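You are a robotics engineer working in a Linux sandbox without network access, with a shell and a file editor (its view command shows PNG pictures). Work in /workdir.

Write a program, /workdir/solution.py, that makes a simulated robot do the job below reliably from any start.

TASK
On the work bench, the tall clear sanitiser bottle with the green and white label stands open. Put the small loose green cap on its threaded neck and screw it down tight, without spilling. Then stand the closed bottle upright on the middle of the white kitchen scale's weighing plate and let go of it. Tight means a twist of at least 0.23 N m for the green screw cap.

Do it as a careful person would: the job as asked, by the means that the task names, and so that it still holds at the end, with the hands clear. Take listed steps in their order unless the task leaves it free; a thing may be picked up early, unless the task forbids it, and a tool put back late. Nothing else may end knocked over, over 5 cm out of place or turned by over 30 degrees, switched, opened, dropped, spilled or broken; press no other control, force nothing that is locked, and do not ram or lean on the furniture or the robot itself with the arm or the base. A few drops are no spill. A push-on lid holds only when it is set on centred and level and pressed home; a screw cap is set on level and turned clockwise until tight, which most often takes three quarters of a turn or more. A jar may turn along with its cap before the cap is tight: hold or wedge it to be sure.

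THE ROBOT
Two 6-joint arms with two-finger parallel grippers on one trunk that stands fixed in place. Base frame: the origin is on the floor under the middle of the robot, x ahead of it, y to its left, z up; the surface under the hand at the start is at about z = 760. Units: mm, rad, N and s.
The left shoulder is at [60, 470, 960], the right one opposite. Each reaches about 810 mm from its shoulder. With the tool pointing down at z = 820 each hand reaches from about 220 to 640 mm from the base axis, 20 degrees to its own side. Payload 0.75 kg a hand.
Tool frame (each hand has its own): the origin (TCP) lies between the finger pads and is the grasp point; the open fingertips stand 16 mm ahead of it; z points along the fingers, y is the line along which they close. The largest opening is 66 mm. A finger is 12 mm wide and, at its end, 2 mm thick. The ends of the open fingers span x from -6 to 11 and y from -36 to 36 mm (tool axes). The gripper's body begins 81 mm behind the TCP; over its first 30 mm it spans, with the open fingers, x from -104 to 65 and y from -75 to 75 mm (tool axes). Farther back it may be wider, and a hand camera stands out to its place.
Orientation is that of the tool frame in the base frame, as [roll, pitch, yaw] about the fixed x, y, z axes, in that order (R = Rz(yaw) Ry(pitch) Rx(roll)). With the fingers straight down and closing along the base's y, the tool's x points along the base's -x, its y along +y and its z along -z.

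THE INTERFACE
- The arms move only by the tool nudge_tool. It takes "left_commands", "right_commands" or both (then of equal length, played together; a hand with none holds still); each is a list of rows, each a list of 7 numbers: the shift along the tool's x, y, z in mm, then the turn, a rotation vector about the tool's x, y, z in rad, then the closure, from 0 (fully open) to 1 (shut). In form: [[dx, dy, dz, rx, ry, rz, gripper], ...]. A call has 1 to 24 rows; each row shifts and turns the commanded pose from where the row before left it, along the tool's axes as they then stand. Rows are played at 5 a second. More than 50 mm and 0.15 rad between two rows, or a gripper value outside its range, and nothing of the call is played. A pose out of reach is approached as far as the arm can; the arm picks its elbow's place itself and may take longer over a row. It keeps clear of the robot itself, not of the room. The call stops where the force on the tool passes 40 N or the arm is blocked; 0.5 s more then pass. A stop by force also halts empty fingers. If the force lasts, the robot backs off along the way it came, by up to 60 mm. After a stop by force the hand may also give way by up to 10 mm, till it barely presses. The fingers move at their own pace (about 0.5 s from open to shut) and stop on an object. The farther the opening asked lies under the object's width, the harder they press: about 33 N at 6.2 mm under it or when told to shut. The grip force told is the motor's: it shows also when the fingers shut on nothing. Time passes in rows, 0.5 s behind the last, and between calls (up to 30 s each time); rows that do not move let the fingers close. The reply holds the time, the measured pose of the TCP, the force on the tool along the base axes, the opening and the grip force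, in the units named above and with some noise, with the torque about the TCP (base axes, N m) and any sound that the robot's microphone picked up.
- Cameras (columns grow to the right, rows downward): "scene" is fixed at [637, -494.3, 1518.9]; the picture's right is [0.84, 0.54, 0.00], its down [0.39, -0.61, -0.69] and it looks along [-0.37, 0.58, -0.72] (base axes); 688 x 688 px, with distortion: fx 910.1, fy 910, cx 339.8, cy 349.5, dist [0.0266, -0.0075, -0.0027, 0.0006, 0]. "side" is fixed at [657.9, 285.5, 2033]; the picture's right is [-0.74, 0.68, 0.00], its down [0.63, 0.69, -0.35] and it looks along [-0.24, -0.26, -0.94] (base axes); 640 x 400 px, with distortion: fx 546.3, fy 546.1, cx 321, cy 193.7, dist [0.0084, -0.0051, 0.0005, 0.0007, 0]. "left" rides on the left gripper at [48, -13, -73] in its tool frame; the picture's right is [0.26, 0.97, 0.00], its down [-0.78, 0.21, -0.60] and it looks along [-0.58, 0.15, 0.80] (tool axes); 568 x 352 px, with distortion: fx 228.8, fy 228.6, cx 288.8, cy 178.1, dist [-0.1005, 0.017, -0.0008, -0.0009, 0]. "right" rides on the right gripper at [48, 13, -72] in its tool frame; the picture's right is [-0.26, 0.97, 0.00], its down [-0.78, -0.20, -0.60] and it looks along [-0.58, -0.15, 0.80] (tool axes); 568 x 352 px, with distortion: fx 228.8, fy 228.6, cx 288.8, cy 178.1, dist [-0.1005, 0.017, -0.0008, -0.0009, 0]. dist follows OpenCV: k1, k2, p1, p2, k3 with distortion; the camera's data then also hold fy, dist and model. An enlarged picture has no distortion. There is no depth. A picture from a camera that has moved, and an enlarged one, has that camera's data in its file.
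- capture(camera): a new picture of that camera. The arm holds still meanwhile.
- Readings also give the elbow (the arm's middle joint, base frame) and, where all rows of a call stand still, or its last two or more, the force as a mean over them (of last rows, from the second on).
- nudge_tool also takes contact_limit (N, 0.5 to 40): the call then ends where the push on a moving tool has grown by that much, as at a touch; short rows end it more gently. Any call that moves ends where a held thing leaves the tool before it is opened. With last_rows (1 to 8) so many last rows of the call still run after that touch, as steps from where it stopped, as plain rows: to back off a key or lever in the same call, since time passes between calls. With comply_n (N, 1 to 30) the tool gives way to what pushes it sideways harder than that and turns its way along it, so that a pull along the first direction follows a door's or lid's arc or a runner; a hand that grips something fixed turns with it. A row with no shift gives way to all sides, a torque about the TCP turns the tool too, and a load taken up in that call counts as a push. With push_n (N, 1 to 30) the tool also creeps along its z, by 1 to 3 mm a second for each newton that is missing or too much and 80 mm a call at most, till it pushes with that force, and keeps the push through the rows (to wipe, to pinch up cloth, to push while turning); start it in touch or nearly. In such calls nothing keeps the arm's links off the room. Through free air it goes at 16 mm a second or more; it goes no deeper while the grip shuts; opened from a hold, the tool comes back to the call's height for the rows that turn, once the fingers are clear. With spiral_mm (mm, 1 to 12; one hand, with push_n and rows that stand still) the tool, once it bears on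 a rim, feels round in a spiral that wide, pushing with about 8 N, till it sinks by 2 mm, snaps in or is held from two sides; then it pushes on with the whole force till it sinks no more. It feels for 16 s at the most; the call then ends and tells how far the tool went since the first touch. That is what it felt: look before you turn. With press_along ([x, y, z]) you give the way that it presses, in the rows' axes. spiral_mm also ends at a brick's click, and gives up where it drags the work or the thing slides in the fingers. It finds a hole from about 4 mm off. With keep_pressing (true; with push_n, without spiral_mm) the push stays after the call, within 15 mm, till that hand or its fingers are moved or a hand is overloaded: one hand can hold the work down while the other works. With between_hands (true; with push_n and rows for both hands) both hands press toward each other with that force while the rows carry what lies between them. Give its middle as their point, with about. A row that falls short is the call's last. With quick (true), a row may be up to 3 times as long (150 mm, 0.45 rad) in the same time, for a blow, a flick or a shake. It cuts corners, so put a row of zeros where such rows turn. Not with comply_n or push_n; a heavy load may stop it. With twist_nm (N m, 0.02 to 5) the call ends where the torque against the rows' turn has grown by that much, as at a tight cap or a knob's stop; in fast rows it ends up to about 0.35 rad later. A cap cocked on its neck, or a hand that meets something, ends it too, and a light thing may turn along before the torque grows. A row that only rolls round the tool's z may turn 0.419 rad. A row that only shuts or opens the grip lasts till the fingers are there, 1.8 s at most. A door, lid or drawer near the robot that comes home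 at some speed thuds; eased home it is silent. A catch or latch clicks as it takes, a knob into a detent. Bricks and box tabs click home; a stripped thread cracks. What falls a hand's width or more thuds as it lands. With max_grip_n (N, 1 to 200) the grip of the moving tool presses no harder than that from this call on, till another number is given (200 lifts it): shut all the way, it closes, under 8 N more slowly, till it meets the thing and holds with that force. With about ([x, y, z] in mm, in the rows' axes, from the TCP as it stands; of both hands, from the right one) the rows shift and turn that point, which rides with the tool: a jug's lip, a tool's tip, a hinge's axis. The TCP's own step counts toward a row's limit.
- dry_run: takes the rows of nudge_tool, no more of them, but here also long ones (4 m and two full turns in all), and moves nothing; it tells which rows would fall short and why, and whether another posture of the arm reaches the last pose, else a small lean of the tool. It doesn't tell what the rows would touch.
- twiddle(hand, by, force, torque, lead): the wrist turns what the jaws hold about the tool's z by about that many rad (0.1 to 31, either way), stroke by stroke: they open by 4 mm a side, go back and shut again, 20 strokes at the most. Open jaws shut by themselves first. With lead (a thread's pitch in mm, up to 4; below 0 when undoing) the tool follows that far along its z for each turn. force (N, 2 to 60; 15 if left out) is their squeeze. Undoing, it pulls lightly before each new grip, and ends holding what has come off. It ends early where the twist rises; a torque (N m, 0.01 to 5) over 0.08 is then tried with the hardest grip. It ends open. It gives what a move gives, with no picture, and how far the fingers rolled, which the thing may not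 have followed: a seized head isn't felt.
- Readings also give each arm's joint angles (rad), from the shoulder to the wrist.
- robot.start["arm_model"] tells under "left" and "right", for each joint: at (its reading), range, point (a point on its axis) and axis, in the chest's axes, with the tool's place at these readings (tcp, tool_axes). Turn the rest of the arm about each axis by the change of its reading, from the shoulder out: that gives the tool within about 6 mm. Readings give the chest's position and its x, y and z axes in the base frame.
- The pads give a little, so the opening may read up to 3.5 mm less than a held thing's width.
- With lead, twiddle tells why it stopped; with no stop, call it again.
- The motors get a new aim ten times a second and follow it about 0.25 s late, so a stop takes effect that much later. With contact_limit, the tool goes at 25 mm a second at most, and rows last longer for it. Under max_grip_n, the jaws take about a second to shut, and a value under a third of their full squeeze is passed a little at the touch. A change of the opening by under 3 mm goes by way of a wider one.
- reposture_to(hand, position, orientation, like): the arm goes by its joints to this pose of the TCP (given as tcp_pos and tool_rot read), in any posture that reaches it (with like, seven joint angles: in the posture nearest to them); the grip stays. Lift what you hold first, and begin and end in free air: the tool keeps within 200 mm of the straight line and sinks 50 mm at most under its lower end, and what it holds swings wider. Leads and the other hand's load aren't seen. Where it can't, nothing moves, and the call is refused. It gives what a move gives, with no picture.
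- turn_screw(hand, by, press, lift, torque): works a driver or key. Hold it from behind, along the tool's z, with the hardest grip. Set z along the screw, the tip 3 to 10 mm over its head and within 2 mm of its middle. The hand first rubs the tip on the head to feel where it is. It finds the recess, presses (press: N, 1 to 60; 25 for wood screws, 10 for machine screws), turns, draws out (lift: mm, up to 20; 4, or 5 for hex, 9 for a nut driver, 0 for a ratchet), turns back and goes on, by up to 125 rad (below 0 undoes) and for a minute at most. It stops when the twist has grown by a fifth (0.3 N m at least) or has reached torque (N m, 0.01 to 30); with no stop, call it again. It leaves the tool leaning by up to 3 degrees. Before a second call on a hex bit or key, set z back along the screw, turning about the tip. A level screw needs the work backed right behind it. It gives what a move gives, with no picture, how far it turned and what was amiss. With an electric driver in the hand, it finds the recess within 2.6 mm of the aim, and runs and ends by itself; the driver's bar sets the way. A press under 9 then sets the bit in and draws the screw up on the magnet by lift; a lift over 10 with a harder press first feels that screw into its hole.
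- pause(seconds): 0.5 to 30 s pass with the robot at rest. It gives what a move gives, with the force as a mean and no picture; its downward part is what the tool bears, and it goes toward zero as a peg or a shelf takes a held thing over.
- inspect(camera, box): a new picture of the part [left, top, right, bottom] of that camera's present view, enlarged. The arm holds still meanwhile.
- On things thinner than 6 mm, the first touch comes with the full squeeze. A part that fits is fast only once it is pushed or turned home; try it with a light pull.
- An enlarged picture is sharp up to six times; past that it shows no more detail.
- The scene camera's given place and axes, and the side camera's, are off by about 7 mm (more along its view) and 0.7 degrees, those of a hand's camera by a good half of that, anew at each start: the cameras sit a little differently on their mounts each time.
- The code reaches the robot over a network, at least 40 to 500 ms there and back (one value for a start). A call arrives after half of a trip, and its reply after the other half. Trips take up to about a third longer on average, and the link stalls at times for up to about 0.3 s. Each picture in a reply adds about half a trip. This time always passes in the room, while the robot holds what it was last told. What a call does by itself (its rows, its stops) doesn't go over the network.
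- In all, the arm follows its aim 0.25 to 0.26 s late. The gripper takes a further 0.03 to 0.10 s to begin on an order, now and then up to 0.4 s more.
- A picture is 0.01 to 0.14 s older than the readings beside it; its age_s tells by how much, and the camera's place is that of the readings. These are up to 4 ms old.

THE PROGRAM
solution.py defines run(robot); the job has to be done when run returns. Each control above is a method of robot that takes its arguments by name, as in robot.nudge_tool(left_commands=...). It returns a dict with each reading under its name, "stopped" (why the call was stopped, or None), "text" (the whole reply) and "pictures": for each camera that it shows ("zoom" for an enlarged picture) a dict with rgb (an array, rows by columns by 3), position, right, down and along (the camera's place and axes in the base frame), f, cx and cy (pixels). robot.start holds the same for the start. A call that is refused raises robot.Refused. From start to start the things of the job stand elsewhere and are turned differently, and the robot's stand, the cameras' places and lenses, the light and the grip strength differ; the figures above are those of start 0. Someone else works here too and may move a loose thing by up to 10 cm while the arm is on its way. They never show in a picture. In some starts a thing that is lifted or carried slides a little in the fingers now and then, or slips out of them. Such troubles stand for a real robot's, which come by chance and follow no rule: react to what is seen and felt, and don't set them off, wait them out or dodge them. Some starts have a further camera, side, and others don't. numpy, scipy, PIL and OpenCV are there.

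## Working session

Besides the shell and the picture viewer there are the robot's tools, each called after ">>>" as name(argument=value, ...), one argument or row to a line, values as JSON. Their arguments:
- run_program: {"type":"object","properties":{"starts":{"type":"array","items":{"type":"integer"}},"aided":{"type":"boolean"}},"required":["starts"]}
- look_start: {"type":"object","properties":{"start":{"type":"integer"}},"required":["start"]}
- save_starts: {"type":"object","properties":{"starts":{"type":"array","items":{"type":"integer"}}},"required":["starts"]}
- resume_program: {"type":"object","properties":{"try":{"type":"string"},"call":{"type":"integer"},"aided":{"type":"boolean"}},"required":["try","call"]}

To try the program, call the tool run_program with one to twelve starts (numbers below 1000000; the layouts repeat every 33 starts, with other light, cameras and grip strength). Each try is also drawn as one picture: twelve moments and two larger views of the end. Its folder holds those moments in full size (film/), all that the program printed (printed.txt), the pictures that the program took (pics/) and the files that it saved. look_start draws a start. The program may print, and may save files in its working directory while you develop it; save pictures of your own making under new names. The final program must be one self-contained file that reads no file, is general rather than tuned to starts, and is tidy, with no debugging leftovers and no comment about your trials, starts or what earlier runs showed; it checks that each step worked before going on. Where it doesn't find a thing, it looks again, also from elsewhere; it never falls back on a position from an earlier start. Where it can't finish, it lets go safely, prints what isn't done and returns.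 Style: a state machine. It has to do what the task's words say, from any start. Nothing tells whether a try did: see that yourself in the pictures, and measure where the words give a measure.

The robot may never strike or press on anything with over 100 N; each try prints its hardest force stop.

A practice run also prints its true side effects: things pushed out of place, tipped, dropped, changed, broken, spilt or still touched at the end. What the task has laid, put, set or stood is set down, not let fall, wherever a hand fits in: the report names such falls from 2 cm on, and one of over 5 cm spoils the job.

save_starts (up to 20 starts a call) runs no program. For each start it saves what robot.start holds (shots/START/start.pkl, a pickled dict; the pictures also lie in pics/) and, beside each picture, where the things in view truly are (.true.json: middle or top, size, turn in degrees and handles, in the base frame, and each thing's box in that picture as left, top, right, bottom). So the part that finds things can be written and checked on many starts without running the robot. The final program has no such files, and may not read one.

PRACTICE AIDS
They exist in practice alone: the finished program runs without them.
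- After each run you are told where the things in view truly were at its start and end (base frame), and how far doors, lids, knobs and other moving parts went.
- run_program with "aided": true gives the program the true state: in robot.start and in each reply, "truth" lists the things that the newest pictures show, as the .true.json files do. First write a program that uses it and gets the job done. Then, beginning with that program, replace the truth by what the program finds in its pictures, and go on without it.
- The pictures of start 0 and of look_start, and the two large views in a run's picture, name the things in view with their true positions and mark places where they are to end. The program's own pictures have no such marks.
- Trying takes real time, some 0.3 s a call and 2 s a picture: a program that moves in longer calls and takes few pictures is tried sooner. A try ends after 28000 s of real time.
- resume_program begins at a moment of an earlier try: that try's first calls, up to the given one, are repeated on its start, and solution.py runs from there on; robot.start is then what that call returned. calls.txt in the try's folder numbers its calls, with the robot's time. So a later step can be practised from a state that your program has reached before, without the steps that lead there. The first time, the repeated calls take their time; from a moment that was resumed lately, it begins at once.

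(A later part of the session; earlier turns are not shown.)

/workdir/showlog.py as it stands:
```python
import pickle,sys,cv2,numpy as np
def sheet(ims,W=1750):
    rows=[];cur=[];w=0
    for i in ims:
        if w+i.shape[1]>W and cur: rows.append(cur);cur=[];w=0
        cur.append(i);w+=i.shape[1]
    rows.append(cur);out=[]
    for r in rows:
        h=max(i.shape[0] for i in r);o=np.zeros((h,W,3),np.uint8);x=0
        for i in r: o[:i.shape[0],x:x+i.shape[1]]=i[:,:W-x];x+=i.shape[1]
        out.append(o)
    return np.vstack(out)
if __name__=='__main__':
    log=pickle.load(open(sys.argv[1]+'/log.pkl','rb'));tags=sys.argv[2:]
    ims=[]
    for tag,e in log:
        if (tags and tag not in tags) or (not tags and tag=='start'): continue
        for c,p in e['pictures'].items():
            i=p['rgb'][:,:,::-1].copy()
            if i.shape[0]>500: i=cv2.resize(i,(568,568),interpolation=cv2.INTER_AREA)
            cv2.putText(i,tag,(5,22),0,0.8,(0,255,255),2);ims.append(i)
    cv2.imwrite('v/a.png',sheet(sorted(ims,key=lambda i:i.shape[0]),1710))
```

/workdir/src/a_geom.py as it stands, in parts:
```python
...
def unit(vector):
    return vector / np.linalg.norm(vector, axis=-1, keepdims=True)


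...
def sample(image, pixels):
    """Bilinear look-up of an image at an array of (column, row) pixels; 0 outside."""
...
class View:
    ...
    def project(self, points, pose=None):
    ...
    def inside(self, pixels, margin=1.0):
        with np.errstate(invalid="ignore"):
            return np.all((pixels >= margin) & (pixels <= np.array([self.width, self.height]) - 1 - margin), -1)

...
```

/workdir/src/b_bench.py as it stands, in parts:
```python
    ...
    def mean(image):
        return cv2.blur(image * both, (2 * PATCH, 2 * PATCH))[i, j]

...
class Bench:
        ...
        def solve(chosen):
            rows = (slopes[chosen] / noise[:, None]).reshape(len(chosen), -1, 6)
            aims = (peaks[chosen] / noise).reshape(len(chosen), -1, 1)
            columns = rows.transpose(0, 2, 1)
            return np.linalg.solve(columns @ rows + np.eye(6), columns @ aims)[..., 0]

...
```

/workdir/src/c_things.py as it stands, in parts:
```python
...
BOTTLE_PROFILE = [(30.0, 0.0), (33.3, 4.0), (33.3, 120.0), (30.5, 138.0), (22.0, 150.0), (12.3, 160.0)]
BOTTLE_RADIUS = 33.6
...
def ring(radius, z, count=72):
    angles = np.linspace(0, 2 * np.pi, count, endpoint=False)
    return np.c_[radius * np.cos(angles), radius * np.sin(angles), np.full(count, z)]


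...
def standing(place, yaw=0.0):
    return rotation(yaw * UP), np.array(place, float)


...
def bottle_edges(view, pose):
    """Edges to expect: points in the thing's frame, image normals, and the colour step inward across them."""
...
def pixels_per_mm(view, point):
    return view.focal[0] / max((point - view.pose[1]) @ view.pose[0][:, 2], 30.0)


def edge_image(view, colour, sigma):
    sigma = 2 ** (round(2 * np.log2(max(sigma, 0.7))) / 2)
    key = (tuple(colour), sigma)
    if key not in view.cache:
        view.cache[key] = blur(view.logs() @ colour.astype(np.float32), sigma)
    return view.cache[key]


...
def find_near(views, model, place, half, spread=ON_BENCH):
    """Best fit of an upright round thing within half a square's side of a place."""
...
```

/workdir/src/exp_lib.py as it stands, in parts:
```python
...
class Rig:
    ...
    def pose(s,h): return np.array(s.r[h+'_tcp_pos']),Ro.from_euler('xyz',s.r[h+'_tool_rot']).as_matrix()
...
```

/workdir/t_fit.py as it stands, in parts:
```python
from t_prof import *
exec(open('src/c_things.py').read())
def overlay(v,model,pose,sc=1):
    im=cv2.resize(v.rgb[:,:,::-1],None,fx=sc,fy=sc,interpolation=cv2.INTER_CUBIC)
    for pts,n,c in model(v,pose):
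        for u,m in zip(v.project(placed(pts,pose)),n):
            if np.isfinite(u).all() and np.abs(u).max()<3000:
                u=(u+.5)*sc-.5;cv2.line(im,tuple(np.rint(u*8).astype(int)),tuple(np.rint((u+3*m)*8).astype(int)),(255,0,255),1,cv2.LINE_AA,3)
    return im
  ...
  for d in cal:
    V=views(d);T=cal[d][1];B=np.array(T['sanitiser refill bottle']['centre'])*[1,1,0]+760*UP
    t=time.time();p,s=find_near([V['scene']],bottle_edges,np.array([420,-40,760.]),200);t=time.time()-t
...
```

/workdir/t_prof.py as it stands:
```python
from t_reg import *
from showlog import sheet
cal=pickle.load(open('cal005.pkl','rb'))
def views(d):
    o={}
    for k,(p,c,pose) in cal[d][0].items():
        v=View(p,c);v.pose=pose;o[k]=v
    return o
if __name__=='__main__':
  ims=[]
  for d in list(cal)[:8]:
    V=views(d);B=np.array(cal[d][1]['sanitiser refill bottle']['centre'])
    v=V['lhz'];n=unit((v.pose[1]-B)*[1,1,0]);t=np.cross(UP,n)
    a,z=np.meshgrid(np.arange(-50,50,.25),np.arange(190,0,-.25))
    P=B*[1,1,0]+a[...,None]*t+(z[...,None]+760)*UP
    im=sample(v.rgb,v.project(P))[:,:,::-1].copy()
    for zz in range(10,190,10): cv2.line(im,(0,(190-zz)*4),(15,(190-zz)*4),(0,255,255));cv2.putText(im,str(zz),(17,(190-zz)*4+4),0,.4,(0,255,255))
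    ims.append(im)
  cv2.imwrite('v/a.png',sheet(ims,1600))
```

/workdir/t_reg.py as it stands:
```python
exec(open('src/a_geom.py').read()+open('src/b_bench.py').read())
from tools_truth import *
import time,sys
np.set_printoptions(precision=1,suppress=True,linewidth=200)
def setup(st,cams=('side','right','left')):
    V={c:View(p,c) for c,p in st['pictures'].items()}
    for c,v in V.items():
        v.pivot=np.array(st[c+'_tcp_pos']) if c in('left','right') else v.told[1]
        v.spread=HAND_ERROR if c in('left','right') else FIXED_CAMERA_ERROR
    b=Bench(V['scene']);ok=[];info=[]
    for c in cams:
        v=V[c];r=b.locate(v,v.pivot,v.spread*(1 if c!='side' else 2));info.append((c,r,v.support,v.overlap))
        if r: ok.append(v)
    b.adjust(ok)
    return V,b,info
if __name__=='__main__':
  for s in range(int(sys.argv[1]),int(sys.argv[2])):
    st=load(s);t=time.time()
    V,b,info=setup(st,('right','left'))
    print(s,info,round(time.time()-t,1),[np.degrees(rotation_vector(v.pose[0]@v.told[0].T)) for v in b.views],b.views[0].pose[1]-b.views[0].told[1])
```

View /workdir/v/a.png

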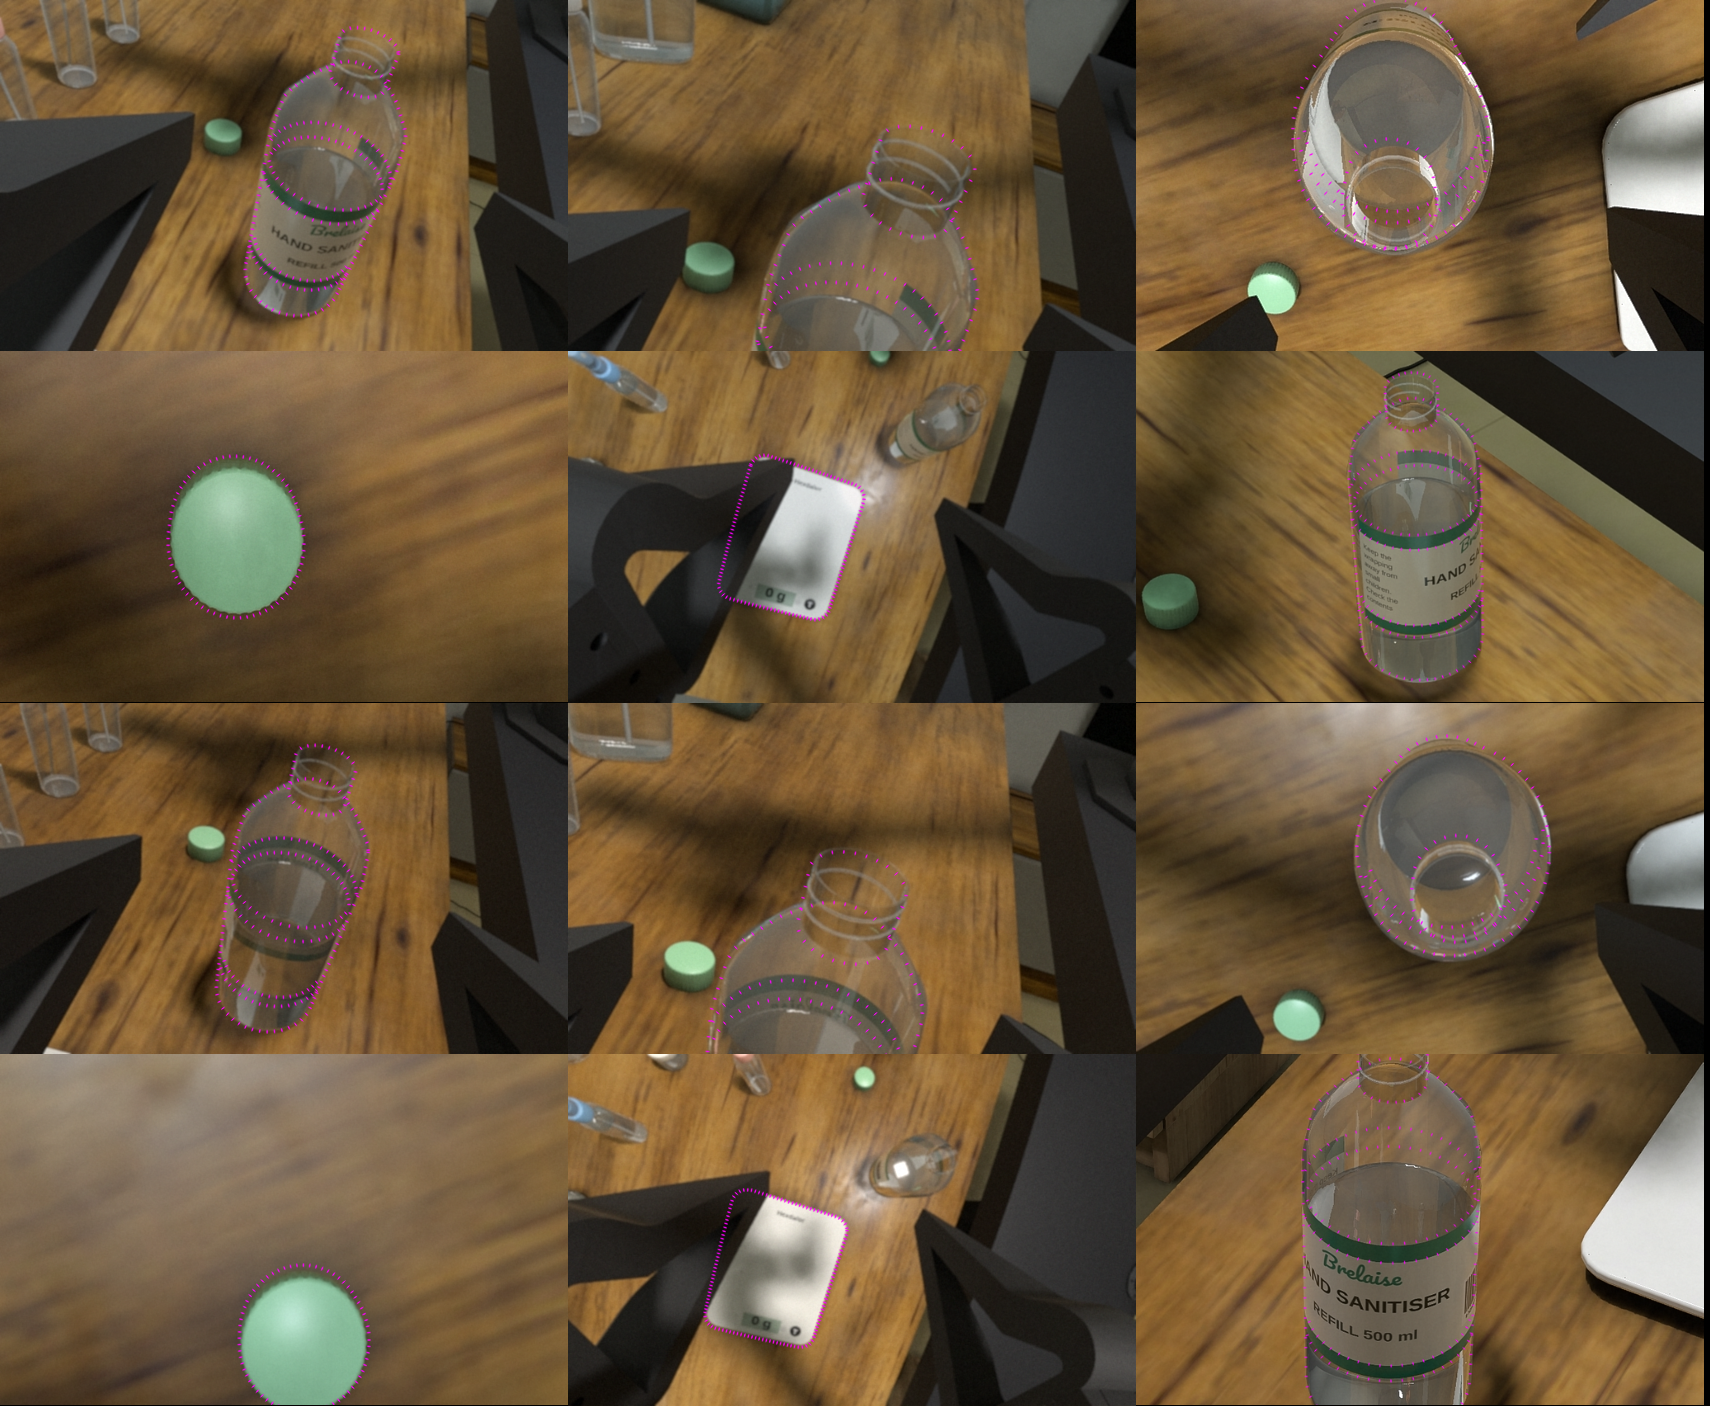

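```bash
cd /workdir; cat > t_fit2.py <<'E'
from t_prof import *
exec(open('src/c_things.py').read())
keys=('sz','lhz','l130','lz130','l70','lz70','rb','rz')
data=[]
for d in cal:
    V=views(d);T=cal[d][1];B=np.array(T['sanitiser refill bottle']['centre'])*[1,1,0]+760*UP
    p,s=find_near([V['scene'],V['lz130']],bottle_edges,B,9)
    data.append([V,p])
Z=[0,4,60,112,120,126,132,138,144,150,155,160]
def build(x):
    global BODY_SOLID,NECK_SOLID,LABEL_BANDS,BOTTLE_RADIUS
    BODY_SOLID=np.vstack([ring(r,z) for r,z in zip(x[:12],Z)])
    NECK_SOLID=np.vstack([ring(x[12],x[13]),ring(x[12],x[14])])
    LABEL_BANDS=[x[15:17],x[17:19]];BOTTLE_RADIUS=x[19]
x=np.r_[np.interp(Z,[z for r,z in BOTTLE_PROFILE],[r for r,z in BOTTLE_PROFILE]),12.3,160,176,37,44,100,108.5,33.6]
for it,reach in enumerate((4,3,2,2,1.5)):
    build(x);A=[];b=[];W=[];tags=[]
    for n,(V,p) in enumerate(data):
        for k in keys:
            v=V[k]
            for gi,(pts,nr,col) in enumerate(bottle_edges(v,standing(p))):
                if not len(pts): continue
                P=pts+p;den=pixels_per_mm(v,P.mean(0));step=max(1,.35*den);span=max(reach*den,1.5);off=np.linspace(-span,span,41)
                px=v.project(P);line=px[:,None]+off[:,None]*nr[:,None];im=edge_image(v,col,.7*step)
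                j=sample(im,line-step*nr[:,None])-sample(im,line+step*nr[:,None]);be=j.argmax(1);st=j.max(1)
                ok=v.inside(px,span+step+1)&(be>0)&(be<40)&(st>.5)
                def dn(D): return np.sum((v.project(P+.1*D)-px)*nr,1)*10/den
                rad=unit(pts*[1,1,0]);J=np.zeros((len(P),20+3*len(data)))
                for a in range(3): J[:,20+3*n+a]=dn(np.eye(3)[a])
                if gi==0:
                    for q in range(12): J[:,q]=dn(rad)*np.interp(pts[:,2],Z,np.eye(12)[q])
                elif gi==1:
                    J[:,12]=dn(rad);u=(pts[:,2]-x[13])/(x[14]-x[13]);J[:,13]=dn(UP)*(1-u);J[:,14]=dn(UP)*u
                else: J[:,13+gi]=dn(UP);J[:,19]=dn(rad)
                front=np.sum(rad*(v.pose[1]-P),1)>0
                if gi>1 and '-b' not in sys.argv: w=np.where(front,1,.05)
                else: w=np.ones(len(P))
                A.append(J[ok]);b.append(off[be][ok]/den);W.append((w*np.minimum(st,1.5))[ok]);tags+=[(k,gi,bool(f) if gi>1 else None) for f in front[ok]]
    A=np.vstack(A);b=np.concatenate(b);W=np.concatenate(W);dx=np.zeros(A.shape[1])
    pri=np.r_[np.full(20,.5),np.tile([.1,.1,30],len(data))]
    for _ in range(8):
        r=b-A@dx;w=W/np.sqrt(1+(r/.5)**2)
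        dx=np.linalg.solve((A*w[:,None]**2).T@A+np.diag(pri**2),(A*w[:,None]**2).T@b)
    x=x+dx[:20]
    for n in range(len(data)): data[n][1]=data[n][1]+dx[20+3*n:23+3*n]*[1,1,0]
    print(x)
r=b-A@dx
for k in keys:
    print(k,' '.join(f'{g}{"" if f is None else "FB"[not f]}:{np.median(r[m]):.1f}/{np.median(np.abs(r[m])):.1f}({m.sum()})' for g,f in[(0,None),(1,None),(2,True),(3,True),(4,True),(5,True),(4,False),(5,False)] for m in[np.array([t==(k,g,f) for t in tags])] if m.any()))
for V,P in data:
    for k in keys:
        q,s=find_near([V[k]],bottle_edges,P,3);print(k,(q-P)[:2],round(s,2),end=' | ')
    print()
from t_fit import overlay
ims=[]
for V,P in data[:2]+data[3:4]: ims+=[overlay(V[k],bottle_edges,standing(P),1) for k in('lz130','lz70','rz')]
cv2.imwrite('v/a.png',sheet(ims,1710))
E
export OMP_NUM_THREADS=1; python3 t_fit2.py
```

```text
[ 31.5  33.7  34.6  34.2  34.   33.7  32.2  32.1  28.2  23.4  19.9  12.8  12.8 163.9 176.2  40.1  46.2 101.8 109.4  34.2]
[ 32.   33.6  34.5  34.2  33.8  33.8  31.6  32.1  28.3  23.   19.6  11.9  12.9 166.6 176.5  40.2  46.3 101.9 109.5  34.3]
[ 32.   33.5  34.6  34.2  33.4  33.8  30.9  32.1  28.4  22.7  19.7  11.9  12.9 167.1 176.5  40.1  46.2 101.8 109.4  34.3]
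[ 32.1  33.5  34.6  34.2  33.1  33.8  30.2  32.1  28.4  22.3  19.7  12.   12.9 167.2 176.5  40.2  46.3 101.9 109.5  34.3]
[ 32.   33.5  34.6  34.2  32.8  33.8  29.6  32.2  28.4  22.1  19.7  12.1  12.8 167.2 176.5  40.2  46.2 101.9 109.5  34.3]
sz 0:-0.2/0.4(648) 1:-0.2/0.4(178) 2F:0.2/0.3(103) 3F:-0.0/0.2(92) 4F:0.2/0.2(98) 5F:0.1/0.2(89) 4B:-0.0/0.1(2) 5B:0.3/0.4(51)
lhz 0:-0.1/0.4(496) 1:0.3/0.6(33) 2F:-0.2/0.3(63) 3F:0.1/0.2(61) 4F:-0.0/0.3(124) 5F:0.0/0.4(110) 4B:0.1/0.4(13) 5B:0.4/0.4(73)
l130 0:0.0/0.5(610) 1:0.2/0.4(167) 2F:0.3/0.3(75) 3F:0.4/0.4(67) 4F:-0.5/0.6(110) 5F:0.2/0.4(85) 5B:0.0/0.3(42)
lz130 0:0.0/0.3(614) 1:-0.1/0.4(167) 2F:0.0/0.3(95) 3F:-0.3/0.3(80) 4F:0.1/0.2(112) 5F:-0.1/0.2(99) 4B:-0.2/0.7(2) 5B:0.1/0.2(50)
l70 0:0.1/0.4(490) 1:0.2/0.3(178) 2F:0.1/0.2(43) 3F:0.5/0.5(33) 4F:-0.5/0.6(82) 5F:0.1/0.2(67) 4B:-0.8/0.8(1) 5B:0.2/0.2(45)
lz70 0:-0.1/0.4(246) 1:-0.1/0.4(200) 4F:-0.2/0.5(6) 5F:0.4/0.4(7) 5B:0.7/0.7(50)
rb 0:0.3/0.5(380) 1:0.2/0.6(110) 4B:0.2/0.2(2) 5B:0.4/0.4(1)
rz 0:0.1/0.4(376) 1:-0.3/0.6(175) 4B:0.1/0.5(5) 5B:0.5/0.5(1)
sz [-0.  -0.1] 0.75 | lhz [-0.3 -0.1] 0.58 | l130 [ 0.3 -0.5] 0.63 | lz130 [-0.2  0.2] 0.73 | l70 [ 0.2 -0.5] 0.6 | lz70 [-0.2 -0. ] 0.42 | rb [0.5 0.3] 0.48 | rz [0.7 0. ] 0.5 | 
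sz [ 0.4 -0.3] 0.78 | lhz [-0.5 -0.3] 0.45 | l130 [0.1 0.1] 0.48 | lz130 [-0.3  0.6] 0.57 | l70 [0.2 0. ] 0.39 | lz70 [-0.9 -1.5] 0.48 | rb [ 1.  -0.1] 0.42 | rz [0.7 0. ] 0.43 | 
sz [ 0.4 -0.1] 0.64 | lhz [-0.4 -0. ] 0.58 | l130 [ 0.2 -0.3] 0.67 | lz130 [-0.3  0.1] 0.75 | l70 [ 0.1 -0.3] 0.59 | lz70 [-0.4  0.4] 0.46 | rb [0.1 0.2] 0.42 | rz [0.3 0.2] 0.47 | 
sz [ 0.  -0.2] 0.53 | lhz [-0.1 -0.8] 0.51 | l130 [ 0.4 -0.4] 0.47 | lz130 [-0.2  0.1] 0.49 | l70 [ 0.1 -0.9] 0.46 | lz70 [-0.3 -1.1] 0.47 | rb [1.  0.2] 0.4 | rz [ 1.1 -0.2] 0.4 | 
sz [ 0.7 -0.3] 0.41 | lhz [-0.6  2.3] 0.51 | l130 [0.4 0.1] 0.61 | lz130 [-0.2  0.2] 0.64 | l70 [ 0.3 -0. ] 0.53 | lz70 [0.5 5.6] 0.28 | rb [2.7 0.5] 0.38 | rz [3.2 0.5] 0.33 | 
sz [0.1 0.2] 0.62 | lhz [-0.  -0.6] 0.59 | l130 [ 0.2 -0.6] 0.64 | lz130 [-0.3  0.3] 0.68 | l70 [ 0.1 -0.5] 0.54 | lz70 [-0.3 -0.5] 0.41 | rb [0.8 0.3] 0.42 | rz [1.2 0.2] 0.45 | 
sz [ 0.6 -0.4] 0.61 | lhz [-0.7  0.5] 0.55 | l130 [ 0.2 -0.4] 0.68 | lz130 [-0.3  0.2] 0.71 | l70 [ 0.1 -0.3] 0.6 | lz70 [-0.4  0.8] 0.39 | rb [0.7 0.1] 0.36 | rz [0.8 0.2] 0.36 | 
sz [-0.1 -0.2] 0.74 | lhz [-0.2 -0.2] 0.56 | l130 [ 0.1 -0.5] 0.6 | lz130 [-0.3  0.1] 0.69 | l70 [ 0.2 -0.4] 0.51 | lz70 [-0.2  0.5] 0.48 | rb [ 0.5 -0.1] 0.4 | rz [0.7 0. ] 0.41 | 
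```

```bash
cd /workdir && ls && ls src runs && cat src/a_geom.py src/b_bench.py
```

```text
cal005.pkl
kin.py
o1.txt
o2.txt
ortho0.py
pics
pnp0.py
runs
shots
showlog.py
solution.py
src
start0
t_cal.py
t_col.py
t_fit.py
t_fit2.py
t_prof.py
t_reg.py
tools_truth.py
v
runs:
003_start0
004_start0
005_start11
005_start14
005_start17
005_start2
005_start21
005_start25
005_start36
005_start4

src:
a_geom.py
b_bench.py
c_things.py
e1.py
e2.py
exp_lib.py
import cv2
import numpy as np
from scipy import ndimage
from scipy.optimize import least_squares
from scipy.spatial.transform import Rotation

BENCH_Z = 760.0
UP = np.array([0.0, 0.0, 1.0])


def rotation(vector):
    return Rotation.from_rotvec(vector).as_matrix()


def rotation_vector(matrix):
    return Rotation.from_matrix(matrix).as_rotvec()


def unit(vector):
    return vector / np.linalg.norm(vector, axis=-1, keepdims=True)


def blur(image, sigma):
    return cv2.GaussianBlur(image, (0, 0), sigma)


def sample(image, pixels):
    """Bilinear look-up of an image at an array of (column, row) pixels; 0 outside."""
    flat = np.nan_to_num(pixels.reshape(-1, 2), nan=-9.0).clip(-9, 9999).astype(np.float32)
    count = len(flat)
    flat = np.resize(flat, (-(-count // 1024), 1024, 2))
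    values = cv2.remap(image, flat, None, cv2.INTER_LINEAR)
    return values.reshape(-1, *image.shape[2:])[:count].reshape(pixels.shape[:-1] + image.shape[2:])


class View:
    """A picture with its lens and the best known pose of its camera."""

    def __init__(self, picture, camera):
        self.camera = camera
        self.rgb = picture["rgb"]
        self.height, self.width = self.rgb.shape[:2]
        self.focal = np.array([picture["f"], picture.get("fy", picture["f"])], float)
        self.centre = np.array([picture["cx"], picture["cy"]], float)
        self.dist = np.array(picture.get("dist", np.zeros(5)), float)
        axes = np.array([picture["right"], picture["down"], picture["along"]], float).T
        self.told = (Rotation.from_matrix(axes).as_matrix(), np.array(picture["position"], float))
        self.pose = self.told
        self.cache = {}

    def project(self, points, pose=None):
        axes, place = pose or self.pose
        local = (points - place) @ axes
        depth = np.where(local[..., 2] > 5.0, local[..., 2], np.nan)
        x, y = local[..., 0] / depth, local[..., 1] / depth
        k1, k2, p1, p2, k3 = self.dist
        r2 = x * x + y * y
        gain = 1 + r2 * (k1 + r2 * (k2 + r2 * k3))
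        u = x * gain + 2 * p1 * x * y + p2 * (r2 + 2 * x * x)
        v = y * gain + p1 * (r2 + 2 * y * y) + 2 * p2 * x * y
        return np.stack([u, v], -1) * self.focal + self.centre

    def local_rays(self, pixels):
        lens = np.array([[self.focal[0], 0, self.centre[0]], [0, self.focal[1], self.centre[1]], [0, 0, 1]])
        stop = (cv2.TERM_CRITERIA_COUNT, 20, 0)
        flat = cv2.undistortPointsIter(np.array(pixels, float).reshape(-1, 1, 2), lens, self.dist, None, None, stop)
        return np.c_[flat.reshape(-1, 2), np.ones(len(flat))]

    def inside(self, pixels, margin=1.0):
        with np.errstate(invalid="ignore"):
            return np.all((pixels >= margin) & (pixels <= np.array([self.width, self.height]) - 1 - margin), -1)

    def logs(self):
        """Channels: log brightness, warmth (red over blue) and greenness (green over red)."""
        if "logs" not in self.cache:
            red, green, blue = np.moveaxis(np.log(self.rgb.astype(np.float32) + 8.0), -1, 0)
            light = np.log(self.rgb.astype(np.float32).mean(2) + 8.0)
            self.cache["logs"] = np.dstack([light, red - blue, green - red])
        return self.cache["logs"]


def on_level(rays, pose, z=BENCH_Z):
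    """Where rays given in a camera's axes meet the level plane at height z."""
    axes, place = pose
    ways = rays @ axes.T
    return place + ways * ((z - place[2]) / np.minimum(ways[..., 2:], -1e-3))


def moved(pose, change, pivot):
    """The pose turned about the pivot by change[:3] and shifted by change[3:]."""
    turn = rotation(change[:3])
    return turn @ pose[0], pivot + turn @ (pose[1] - pivot) + change[3:]


# ---------------------------------------------------------------- true camera poses from the wood grain

CELL = 1.25
GRID_X = np.arange(190.0, 790.0, CELL)
GRID_Y = np.arange(-520.0, 480.0, CELL)
GRID = np.dstack([*np.meshgrid(GRID_X, GRID_Y, indexing="ij"), np.full((len(GRID_X), len(GRID_Y)), BENCH_Z)])
PATCH = 16
FIXED_CAMERA_ERROR = np.r_[np.radians([0.5] * 3), [6.0] * 3]
HAND_ERROR = np.r_[np.radians([2.5] * 3), [6.0] * 3]


def wood_colour(view):
    """Median brightness, warmth and greenness of the wood in this picture."""
    if "wood colour" not in view.cache:
        logs = blur(view.logs(), 1.0)[::3, ::3].reshape(-1, 3)
        warm = logs[(logs[:, 1] > 0.55) & (logs[:, 0] > 3.8)]
        view.cache["wood colour"] = np.median(warm, 0) if len(warm) > 50 else np.array([4.6, 0.8, -0.26])
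    return view.cache["wood colour"]


def wood_mask(view):
    if "wood" not in view.cache:
        light, warmth, _ = np.moveaxis(blur(view.logs(), 1.0) - wood_colour(view), -1, 0)
        wood = ((warmth > -0.33) & (light > -1.05)).astype(np.uint8)
        wood = cv2.morphologyEx(wood, cv2.MORPH_CLOSE, np.ones((3, 3), np.uint8))
        view.cache["wood"] = cv2.erode(wood, np.ones((5, 5), np.uint8), borderValue=0).astype(np.float32)
    return view.cache["wood"]


def grain(view):
    """The wood grain seen from straight above, contrast-normalised, and how well each cell is seen."""
    pixels = np.nan_to_num(view.project(GRID[::4, ::4]), nan=-1e4).astype(np.float32)
    sharp = np.linalg.norm(np.gradient(pixels, axis=0), axis=-1) / (4 * CELL)
    coarse = np.float32([[0.25, 0, 0], [0, 0.25, 0]])
    flags = cv2.INTER_LINEAR | cv2.WARP_INVERSE_MAP
    pixels, sharp = (cv2.warpAffine(a, coarse, GRID.shape[1::-1], flags=flags, borderValue=(-1e4, -1e4))
                     for a in (pixels, sharp))
    seen = (cv2.remap(wood_mask(view), pixels, None, cv2.INTER_LINEAR) > 0.99) & (sharp > 0.3) & (sharp < 20)
    seen = seen.astype(np.float32)
    light = view.logs()[..., 0]
    if seen.any() and np.median(sharp[seen > 0]) > 1.4:
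        light = blur(light, 0.45 * float(np.median(sharp[seen > 0])))
    light = cv2.remap(light, pixels, None, cv2.INTER_CUBIC) * seen
    detail = seen * (blur(light, 1.0) / (blur(seen, 1.0) + 1e-6) - blur(light, 3.5) / (blur(seen, 3.5) + 1e-6))
    contrast = np.sqrt(blur(detail * detail, 7.0) / (blur(seen, 7.0) + 1e-6) + 0.006 ** 2)
    return np.clip(detail / contrast, -2.5, 2.5), seen * np.clip(sharp, 0, 1.2) ** 2


def patch_cells(weight, stride):
    cover = cv2.blur((weight > 0).astype(np.float32), (2 * PATCH, 2 * PATCH))
    cells = np.argwhere(cover[PATCH:-PATCH:stride, PATCH:-PATCH:stride] > 0.55)
    return cells * stride + PATCH


def match_surfaces(first, second, cells, reach):
    """Correlation of each patch of the first grain with the second, for all shifts up to reach."""
    wide = np.pad(second, reach)
    surfaces = []
    for i, j in cells:
        patch = first[i - PATCH:i + PATCH, j - PATCH:j + PATCH]
        area = wide[i - PATCH:i + PATCH + 2 * reach, j - PATCH:j + PATCH + 2 * reach]
        surfaces.append(cv2.matchTemplate(area, patch, cv2.TM_CCORR) / (np.sum(patch * patch) + 1e-6))
    return np.array(surfaces)


def grain_shifts(first, second):
    """Small shifts between two nearly aligned grains: points, their partners and a whitening matrix each."""
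    (a, seen_a), (b, seen_b) = first, second
    both = cv2.erode(((seen_a > 0) & (seen_b > 0)).astype(np.float32), np.ones((3, 3), np.uint8))
    i, j = patch_cells(both, PATCH).T

    def mean(image):
        return cv2.blur(image * both, (2 * PATCH, 2 * PATCH))[i, j]

    gx, gy = np.gradient((a + b) / 2, CELL)
    ax, ay = np.gradient(a, CELL)
    bx, by = np.gradient(b, CELL)
    alike = mean(a * b) / np.sqrt(mean(a * a) * mean(b * b) + 1e-9)
    cross = mean(ax * by + ay * bx) / 2
    shared = np.array([[mean(ax * bx), cross], [cross, mean(ay * by)]]).transpose(2, 0, 1)
    strength, ways = np.linalg.eigh(shared)
    pull = np.einsum("nij,ni->nj", ways, np.c_[mean(gx * (a - b)), mean(gy * (a - b))])
    shift = np.einsum("nij,nj->ni", ways, np.clip(pull / np.maximum(strength, 0.004), -3, 3))
    whiten = np.sqrt(20 * strength.clip(0) / (1.1 - alike)[:, None])[..., None] * ways.transpose(0, 2, 1)
    good = alike > 0.45
    points = GRID[i, j][good]
    return points, points + np.c_[shift, np.zeros(len(shift))][good], whiten[good]


class Bench:
    """A map of the bench's wood grain, against which every picture's true camera pose is found."""

    def __init__(self, view):
        self.views = [view]
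        self.random = np.random.default_rng(0)
        self.redraw()

    def redraw(self):
        self.grains = [grain(view) for view in self.views]
        weight = sum(seen for _, seen in self.grains)
        self.map = (sum(detail * seen for detail, seen in self.grains) / (weight + 1e-6), weight)

    def search(self, view, pivot, spread, reach):
        """Move the view's pose to where most patches of its grain agree with the map."""
        detail, seen = grain(view)
        cells = patch_cells(seen * cv2.dilate(self.map[1], np.ones((15, 15), np.uint8)), PATCH)
        if len(cells) < 8:
            return
        cells = cells[np.argsort(-cv2.blur(seen, (PATCH, PATCH))[tuple(cells.T)])[:220]]
        surfaces = match_surfaces(detail, self.map[0], cells, reach)
        peaks = np.c_[np.unravel_index(surfaces.reshape(len(cells), -1).argmax(1), surfaces.shape[1:])] - reach
        surfaces = ndimage.maximum_filter(surfaces, (1, 3, 5)).clip(0) ** 2
        points = GRID[tuple(cells.T)]
        rays = (points - view.pose[1]) @ view.pose[0]
        slopes = np.stack([on_level(rays, moved(view.pose, step, pivot)) - points
                           for step in np.diag(spread) * 0.01], -1)[:, :2] / (0.01 * CELL)
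        noise = np.array([1.5, 4.0])

        def solve(chosen):
            rows = (slopes[chosen] / noise[:, None]).reshape(len(chosen), -1, 6)
            aims = (peaks[chosen] / noise).reshape(len(chosen), -1, 1)
            columns = rows.transpose(0, 2, 1)
            return np.linalg.solve(columns @ rows + np.eye(6), columns @ aims)[..., 0]

        guesses = solve(self.random.integers(len(cells), size=(3000, 3)))
        at = np.rint(np.einsum("nij,hj->hni", slopes, guesses)).astype(int) + reach
        within = np.all((at >= 0) & (at <= 2 * reach), -1)
        at = at.clip(0, 2 * reach)
        support = (surfaces[np.arange(len(cells)), at[..., 0], at[..., 1]] * within).sum(1)
        best = guesses[np.argmax(support - 0.05 * (guesses ** 2).sum(1))]
        for _ in range(3):
            agree = np.flatnonzero(np.linalg.norm((slopes @ best - peaks) / noise, axis=1) < 2.0)
            if len(agree) < 4:
                return
            best = solve(agree[None])[0]
        view.pose = moved(view.pose, best * spread, pivot)

    def refine(self, view, pivot, spread):
        """Polish the view's pose; returns the number of patches that agree with the map."""
        start, change, count = view.pose, np.zeros(6), 0
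        for _ in range(4):
            points, partners, whiten = grain_shifts(grain(view), self.map)
            if len(points) < 8:
                return 0
            rays = (points - view.pose[1]) @ view.pose[0]

            def misfit(trial):
                gaps = (on_level(rays, moved(start, trial * spread, pivot)) - partners)[:, :2]
                return np.r_[np.einsum("nij,nj->ni", whiten, gaps).ravel(), trial]

            fit = least_squares(misfit, change, loss="cauchy", f_scale=1.5)
            step, change = np.abs(fit.x - change).max(), fit.x
            view.pose = moved(start, change * spread, pivot)
            count = int(np.sum(np.linalg.norm(fit.fun[:-6].reshape(-1, 2), axis=1) < 3))
            if step < 0.03:
                break
        return count

    def locate(self, view, pivot, spread):
        """Find the view's true pose, starting from its present one; returns whether that worked."""
        start = view.pose
        for reaches, share in (((12, 6), 0.8), ((48, 16, 8), 0.5)):
            view.pose = start
            for reach in reaches:
                self.search(view, pivot, spread, reach)
            view.support = self.refine(view, pivot, spread)
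            view.overlap = len(patch_cells(grain(view)[1] * self.map[1], PATCH))
            if view.support >= max(15, share * view.overlap):
                return True
        view.pose = start
        return False

    def adjust(self, views):
        """Add located views to the map and fit the poses of all its views to one another."""
        self.views += views
        for _ in range(2):
            self.redraw()
            links = []
            for m, first in enumerate(self.views):
                for n, second in enumerate(self.views[:m]):
                    points, partners, whiten = grain_shifts(self.grains[m], self.grains[n])
                    if len(points) >= 8:
                        links.append((m, n, (points - first.pose[1]) @ first.pose[0],
                                      (partners - second.pose[1]) @ second.pose[0], whiten))
            height = self.views[0].pose[1][2] - BENCH_Z

            def poses(changes):
                return [moved(view.told, change * view.spread, view.pivot)
                        for view, change in zip(self.views, changes.reshape(-1, 6))]

            def misfit(changes):
                trial = poses(changes)
                size = height / (trial[0][1][2] - BENCH_Z)
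                gaps = [np.einsum("nij,nj->ni", whiten, (on_level(a, trial[m]) - on_level(b, trial[n]))[:, :2])
                        for m, n, a, b, whiten in links]
                gaps = 0.5 * size * np.concatenate([np.zeros((0, 2)), *gaps]).ravel()
                return np.r_[np.sign(gaps) * np.sqrt(np.log1p(gaps * gaps)), changes]

            start = []
            for view in self.views:
                turn = view.pose[0] @ view.told[0].T
                shift = view.pose[1] - view.pivot - turn @ (view.told[1] - view.pivot)
                start.append(np.r_[rotation_vector(turn), shift] / view.spread)
            for view, pose in zip(self.views, poses(least_squares(misfit, np.ravel(start), max_nfev=15).x)):
                view.pose = pose
        self.redraw()
```

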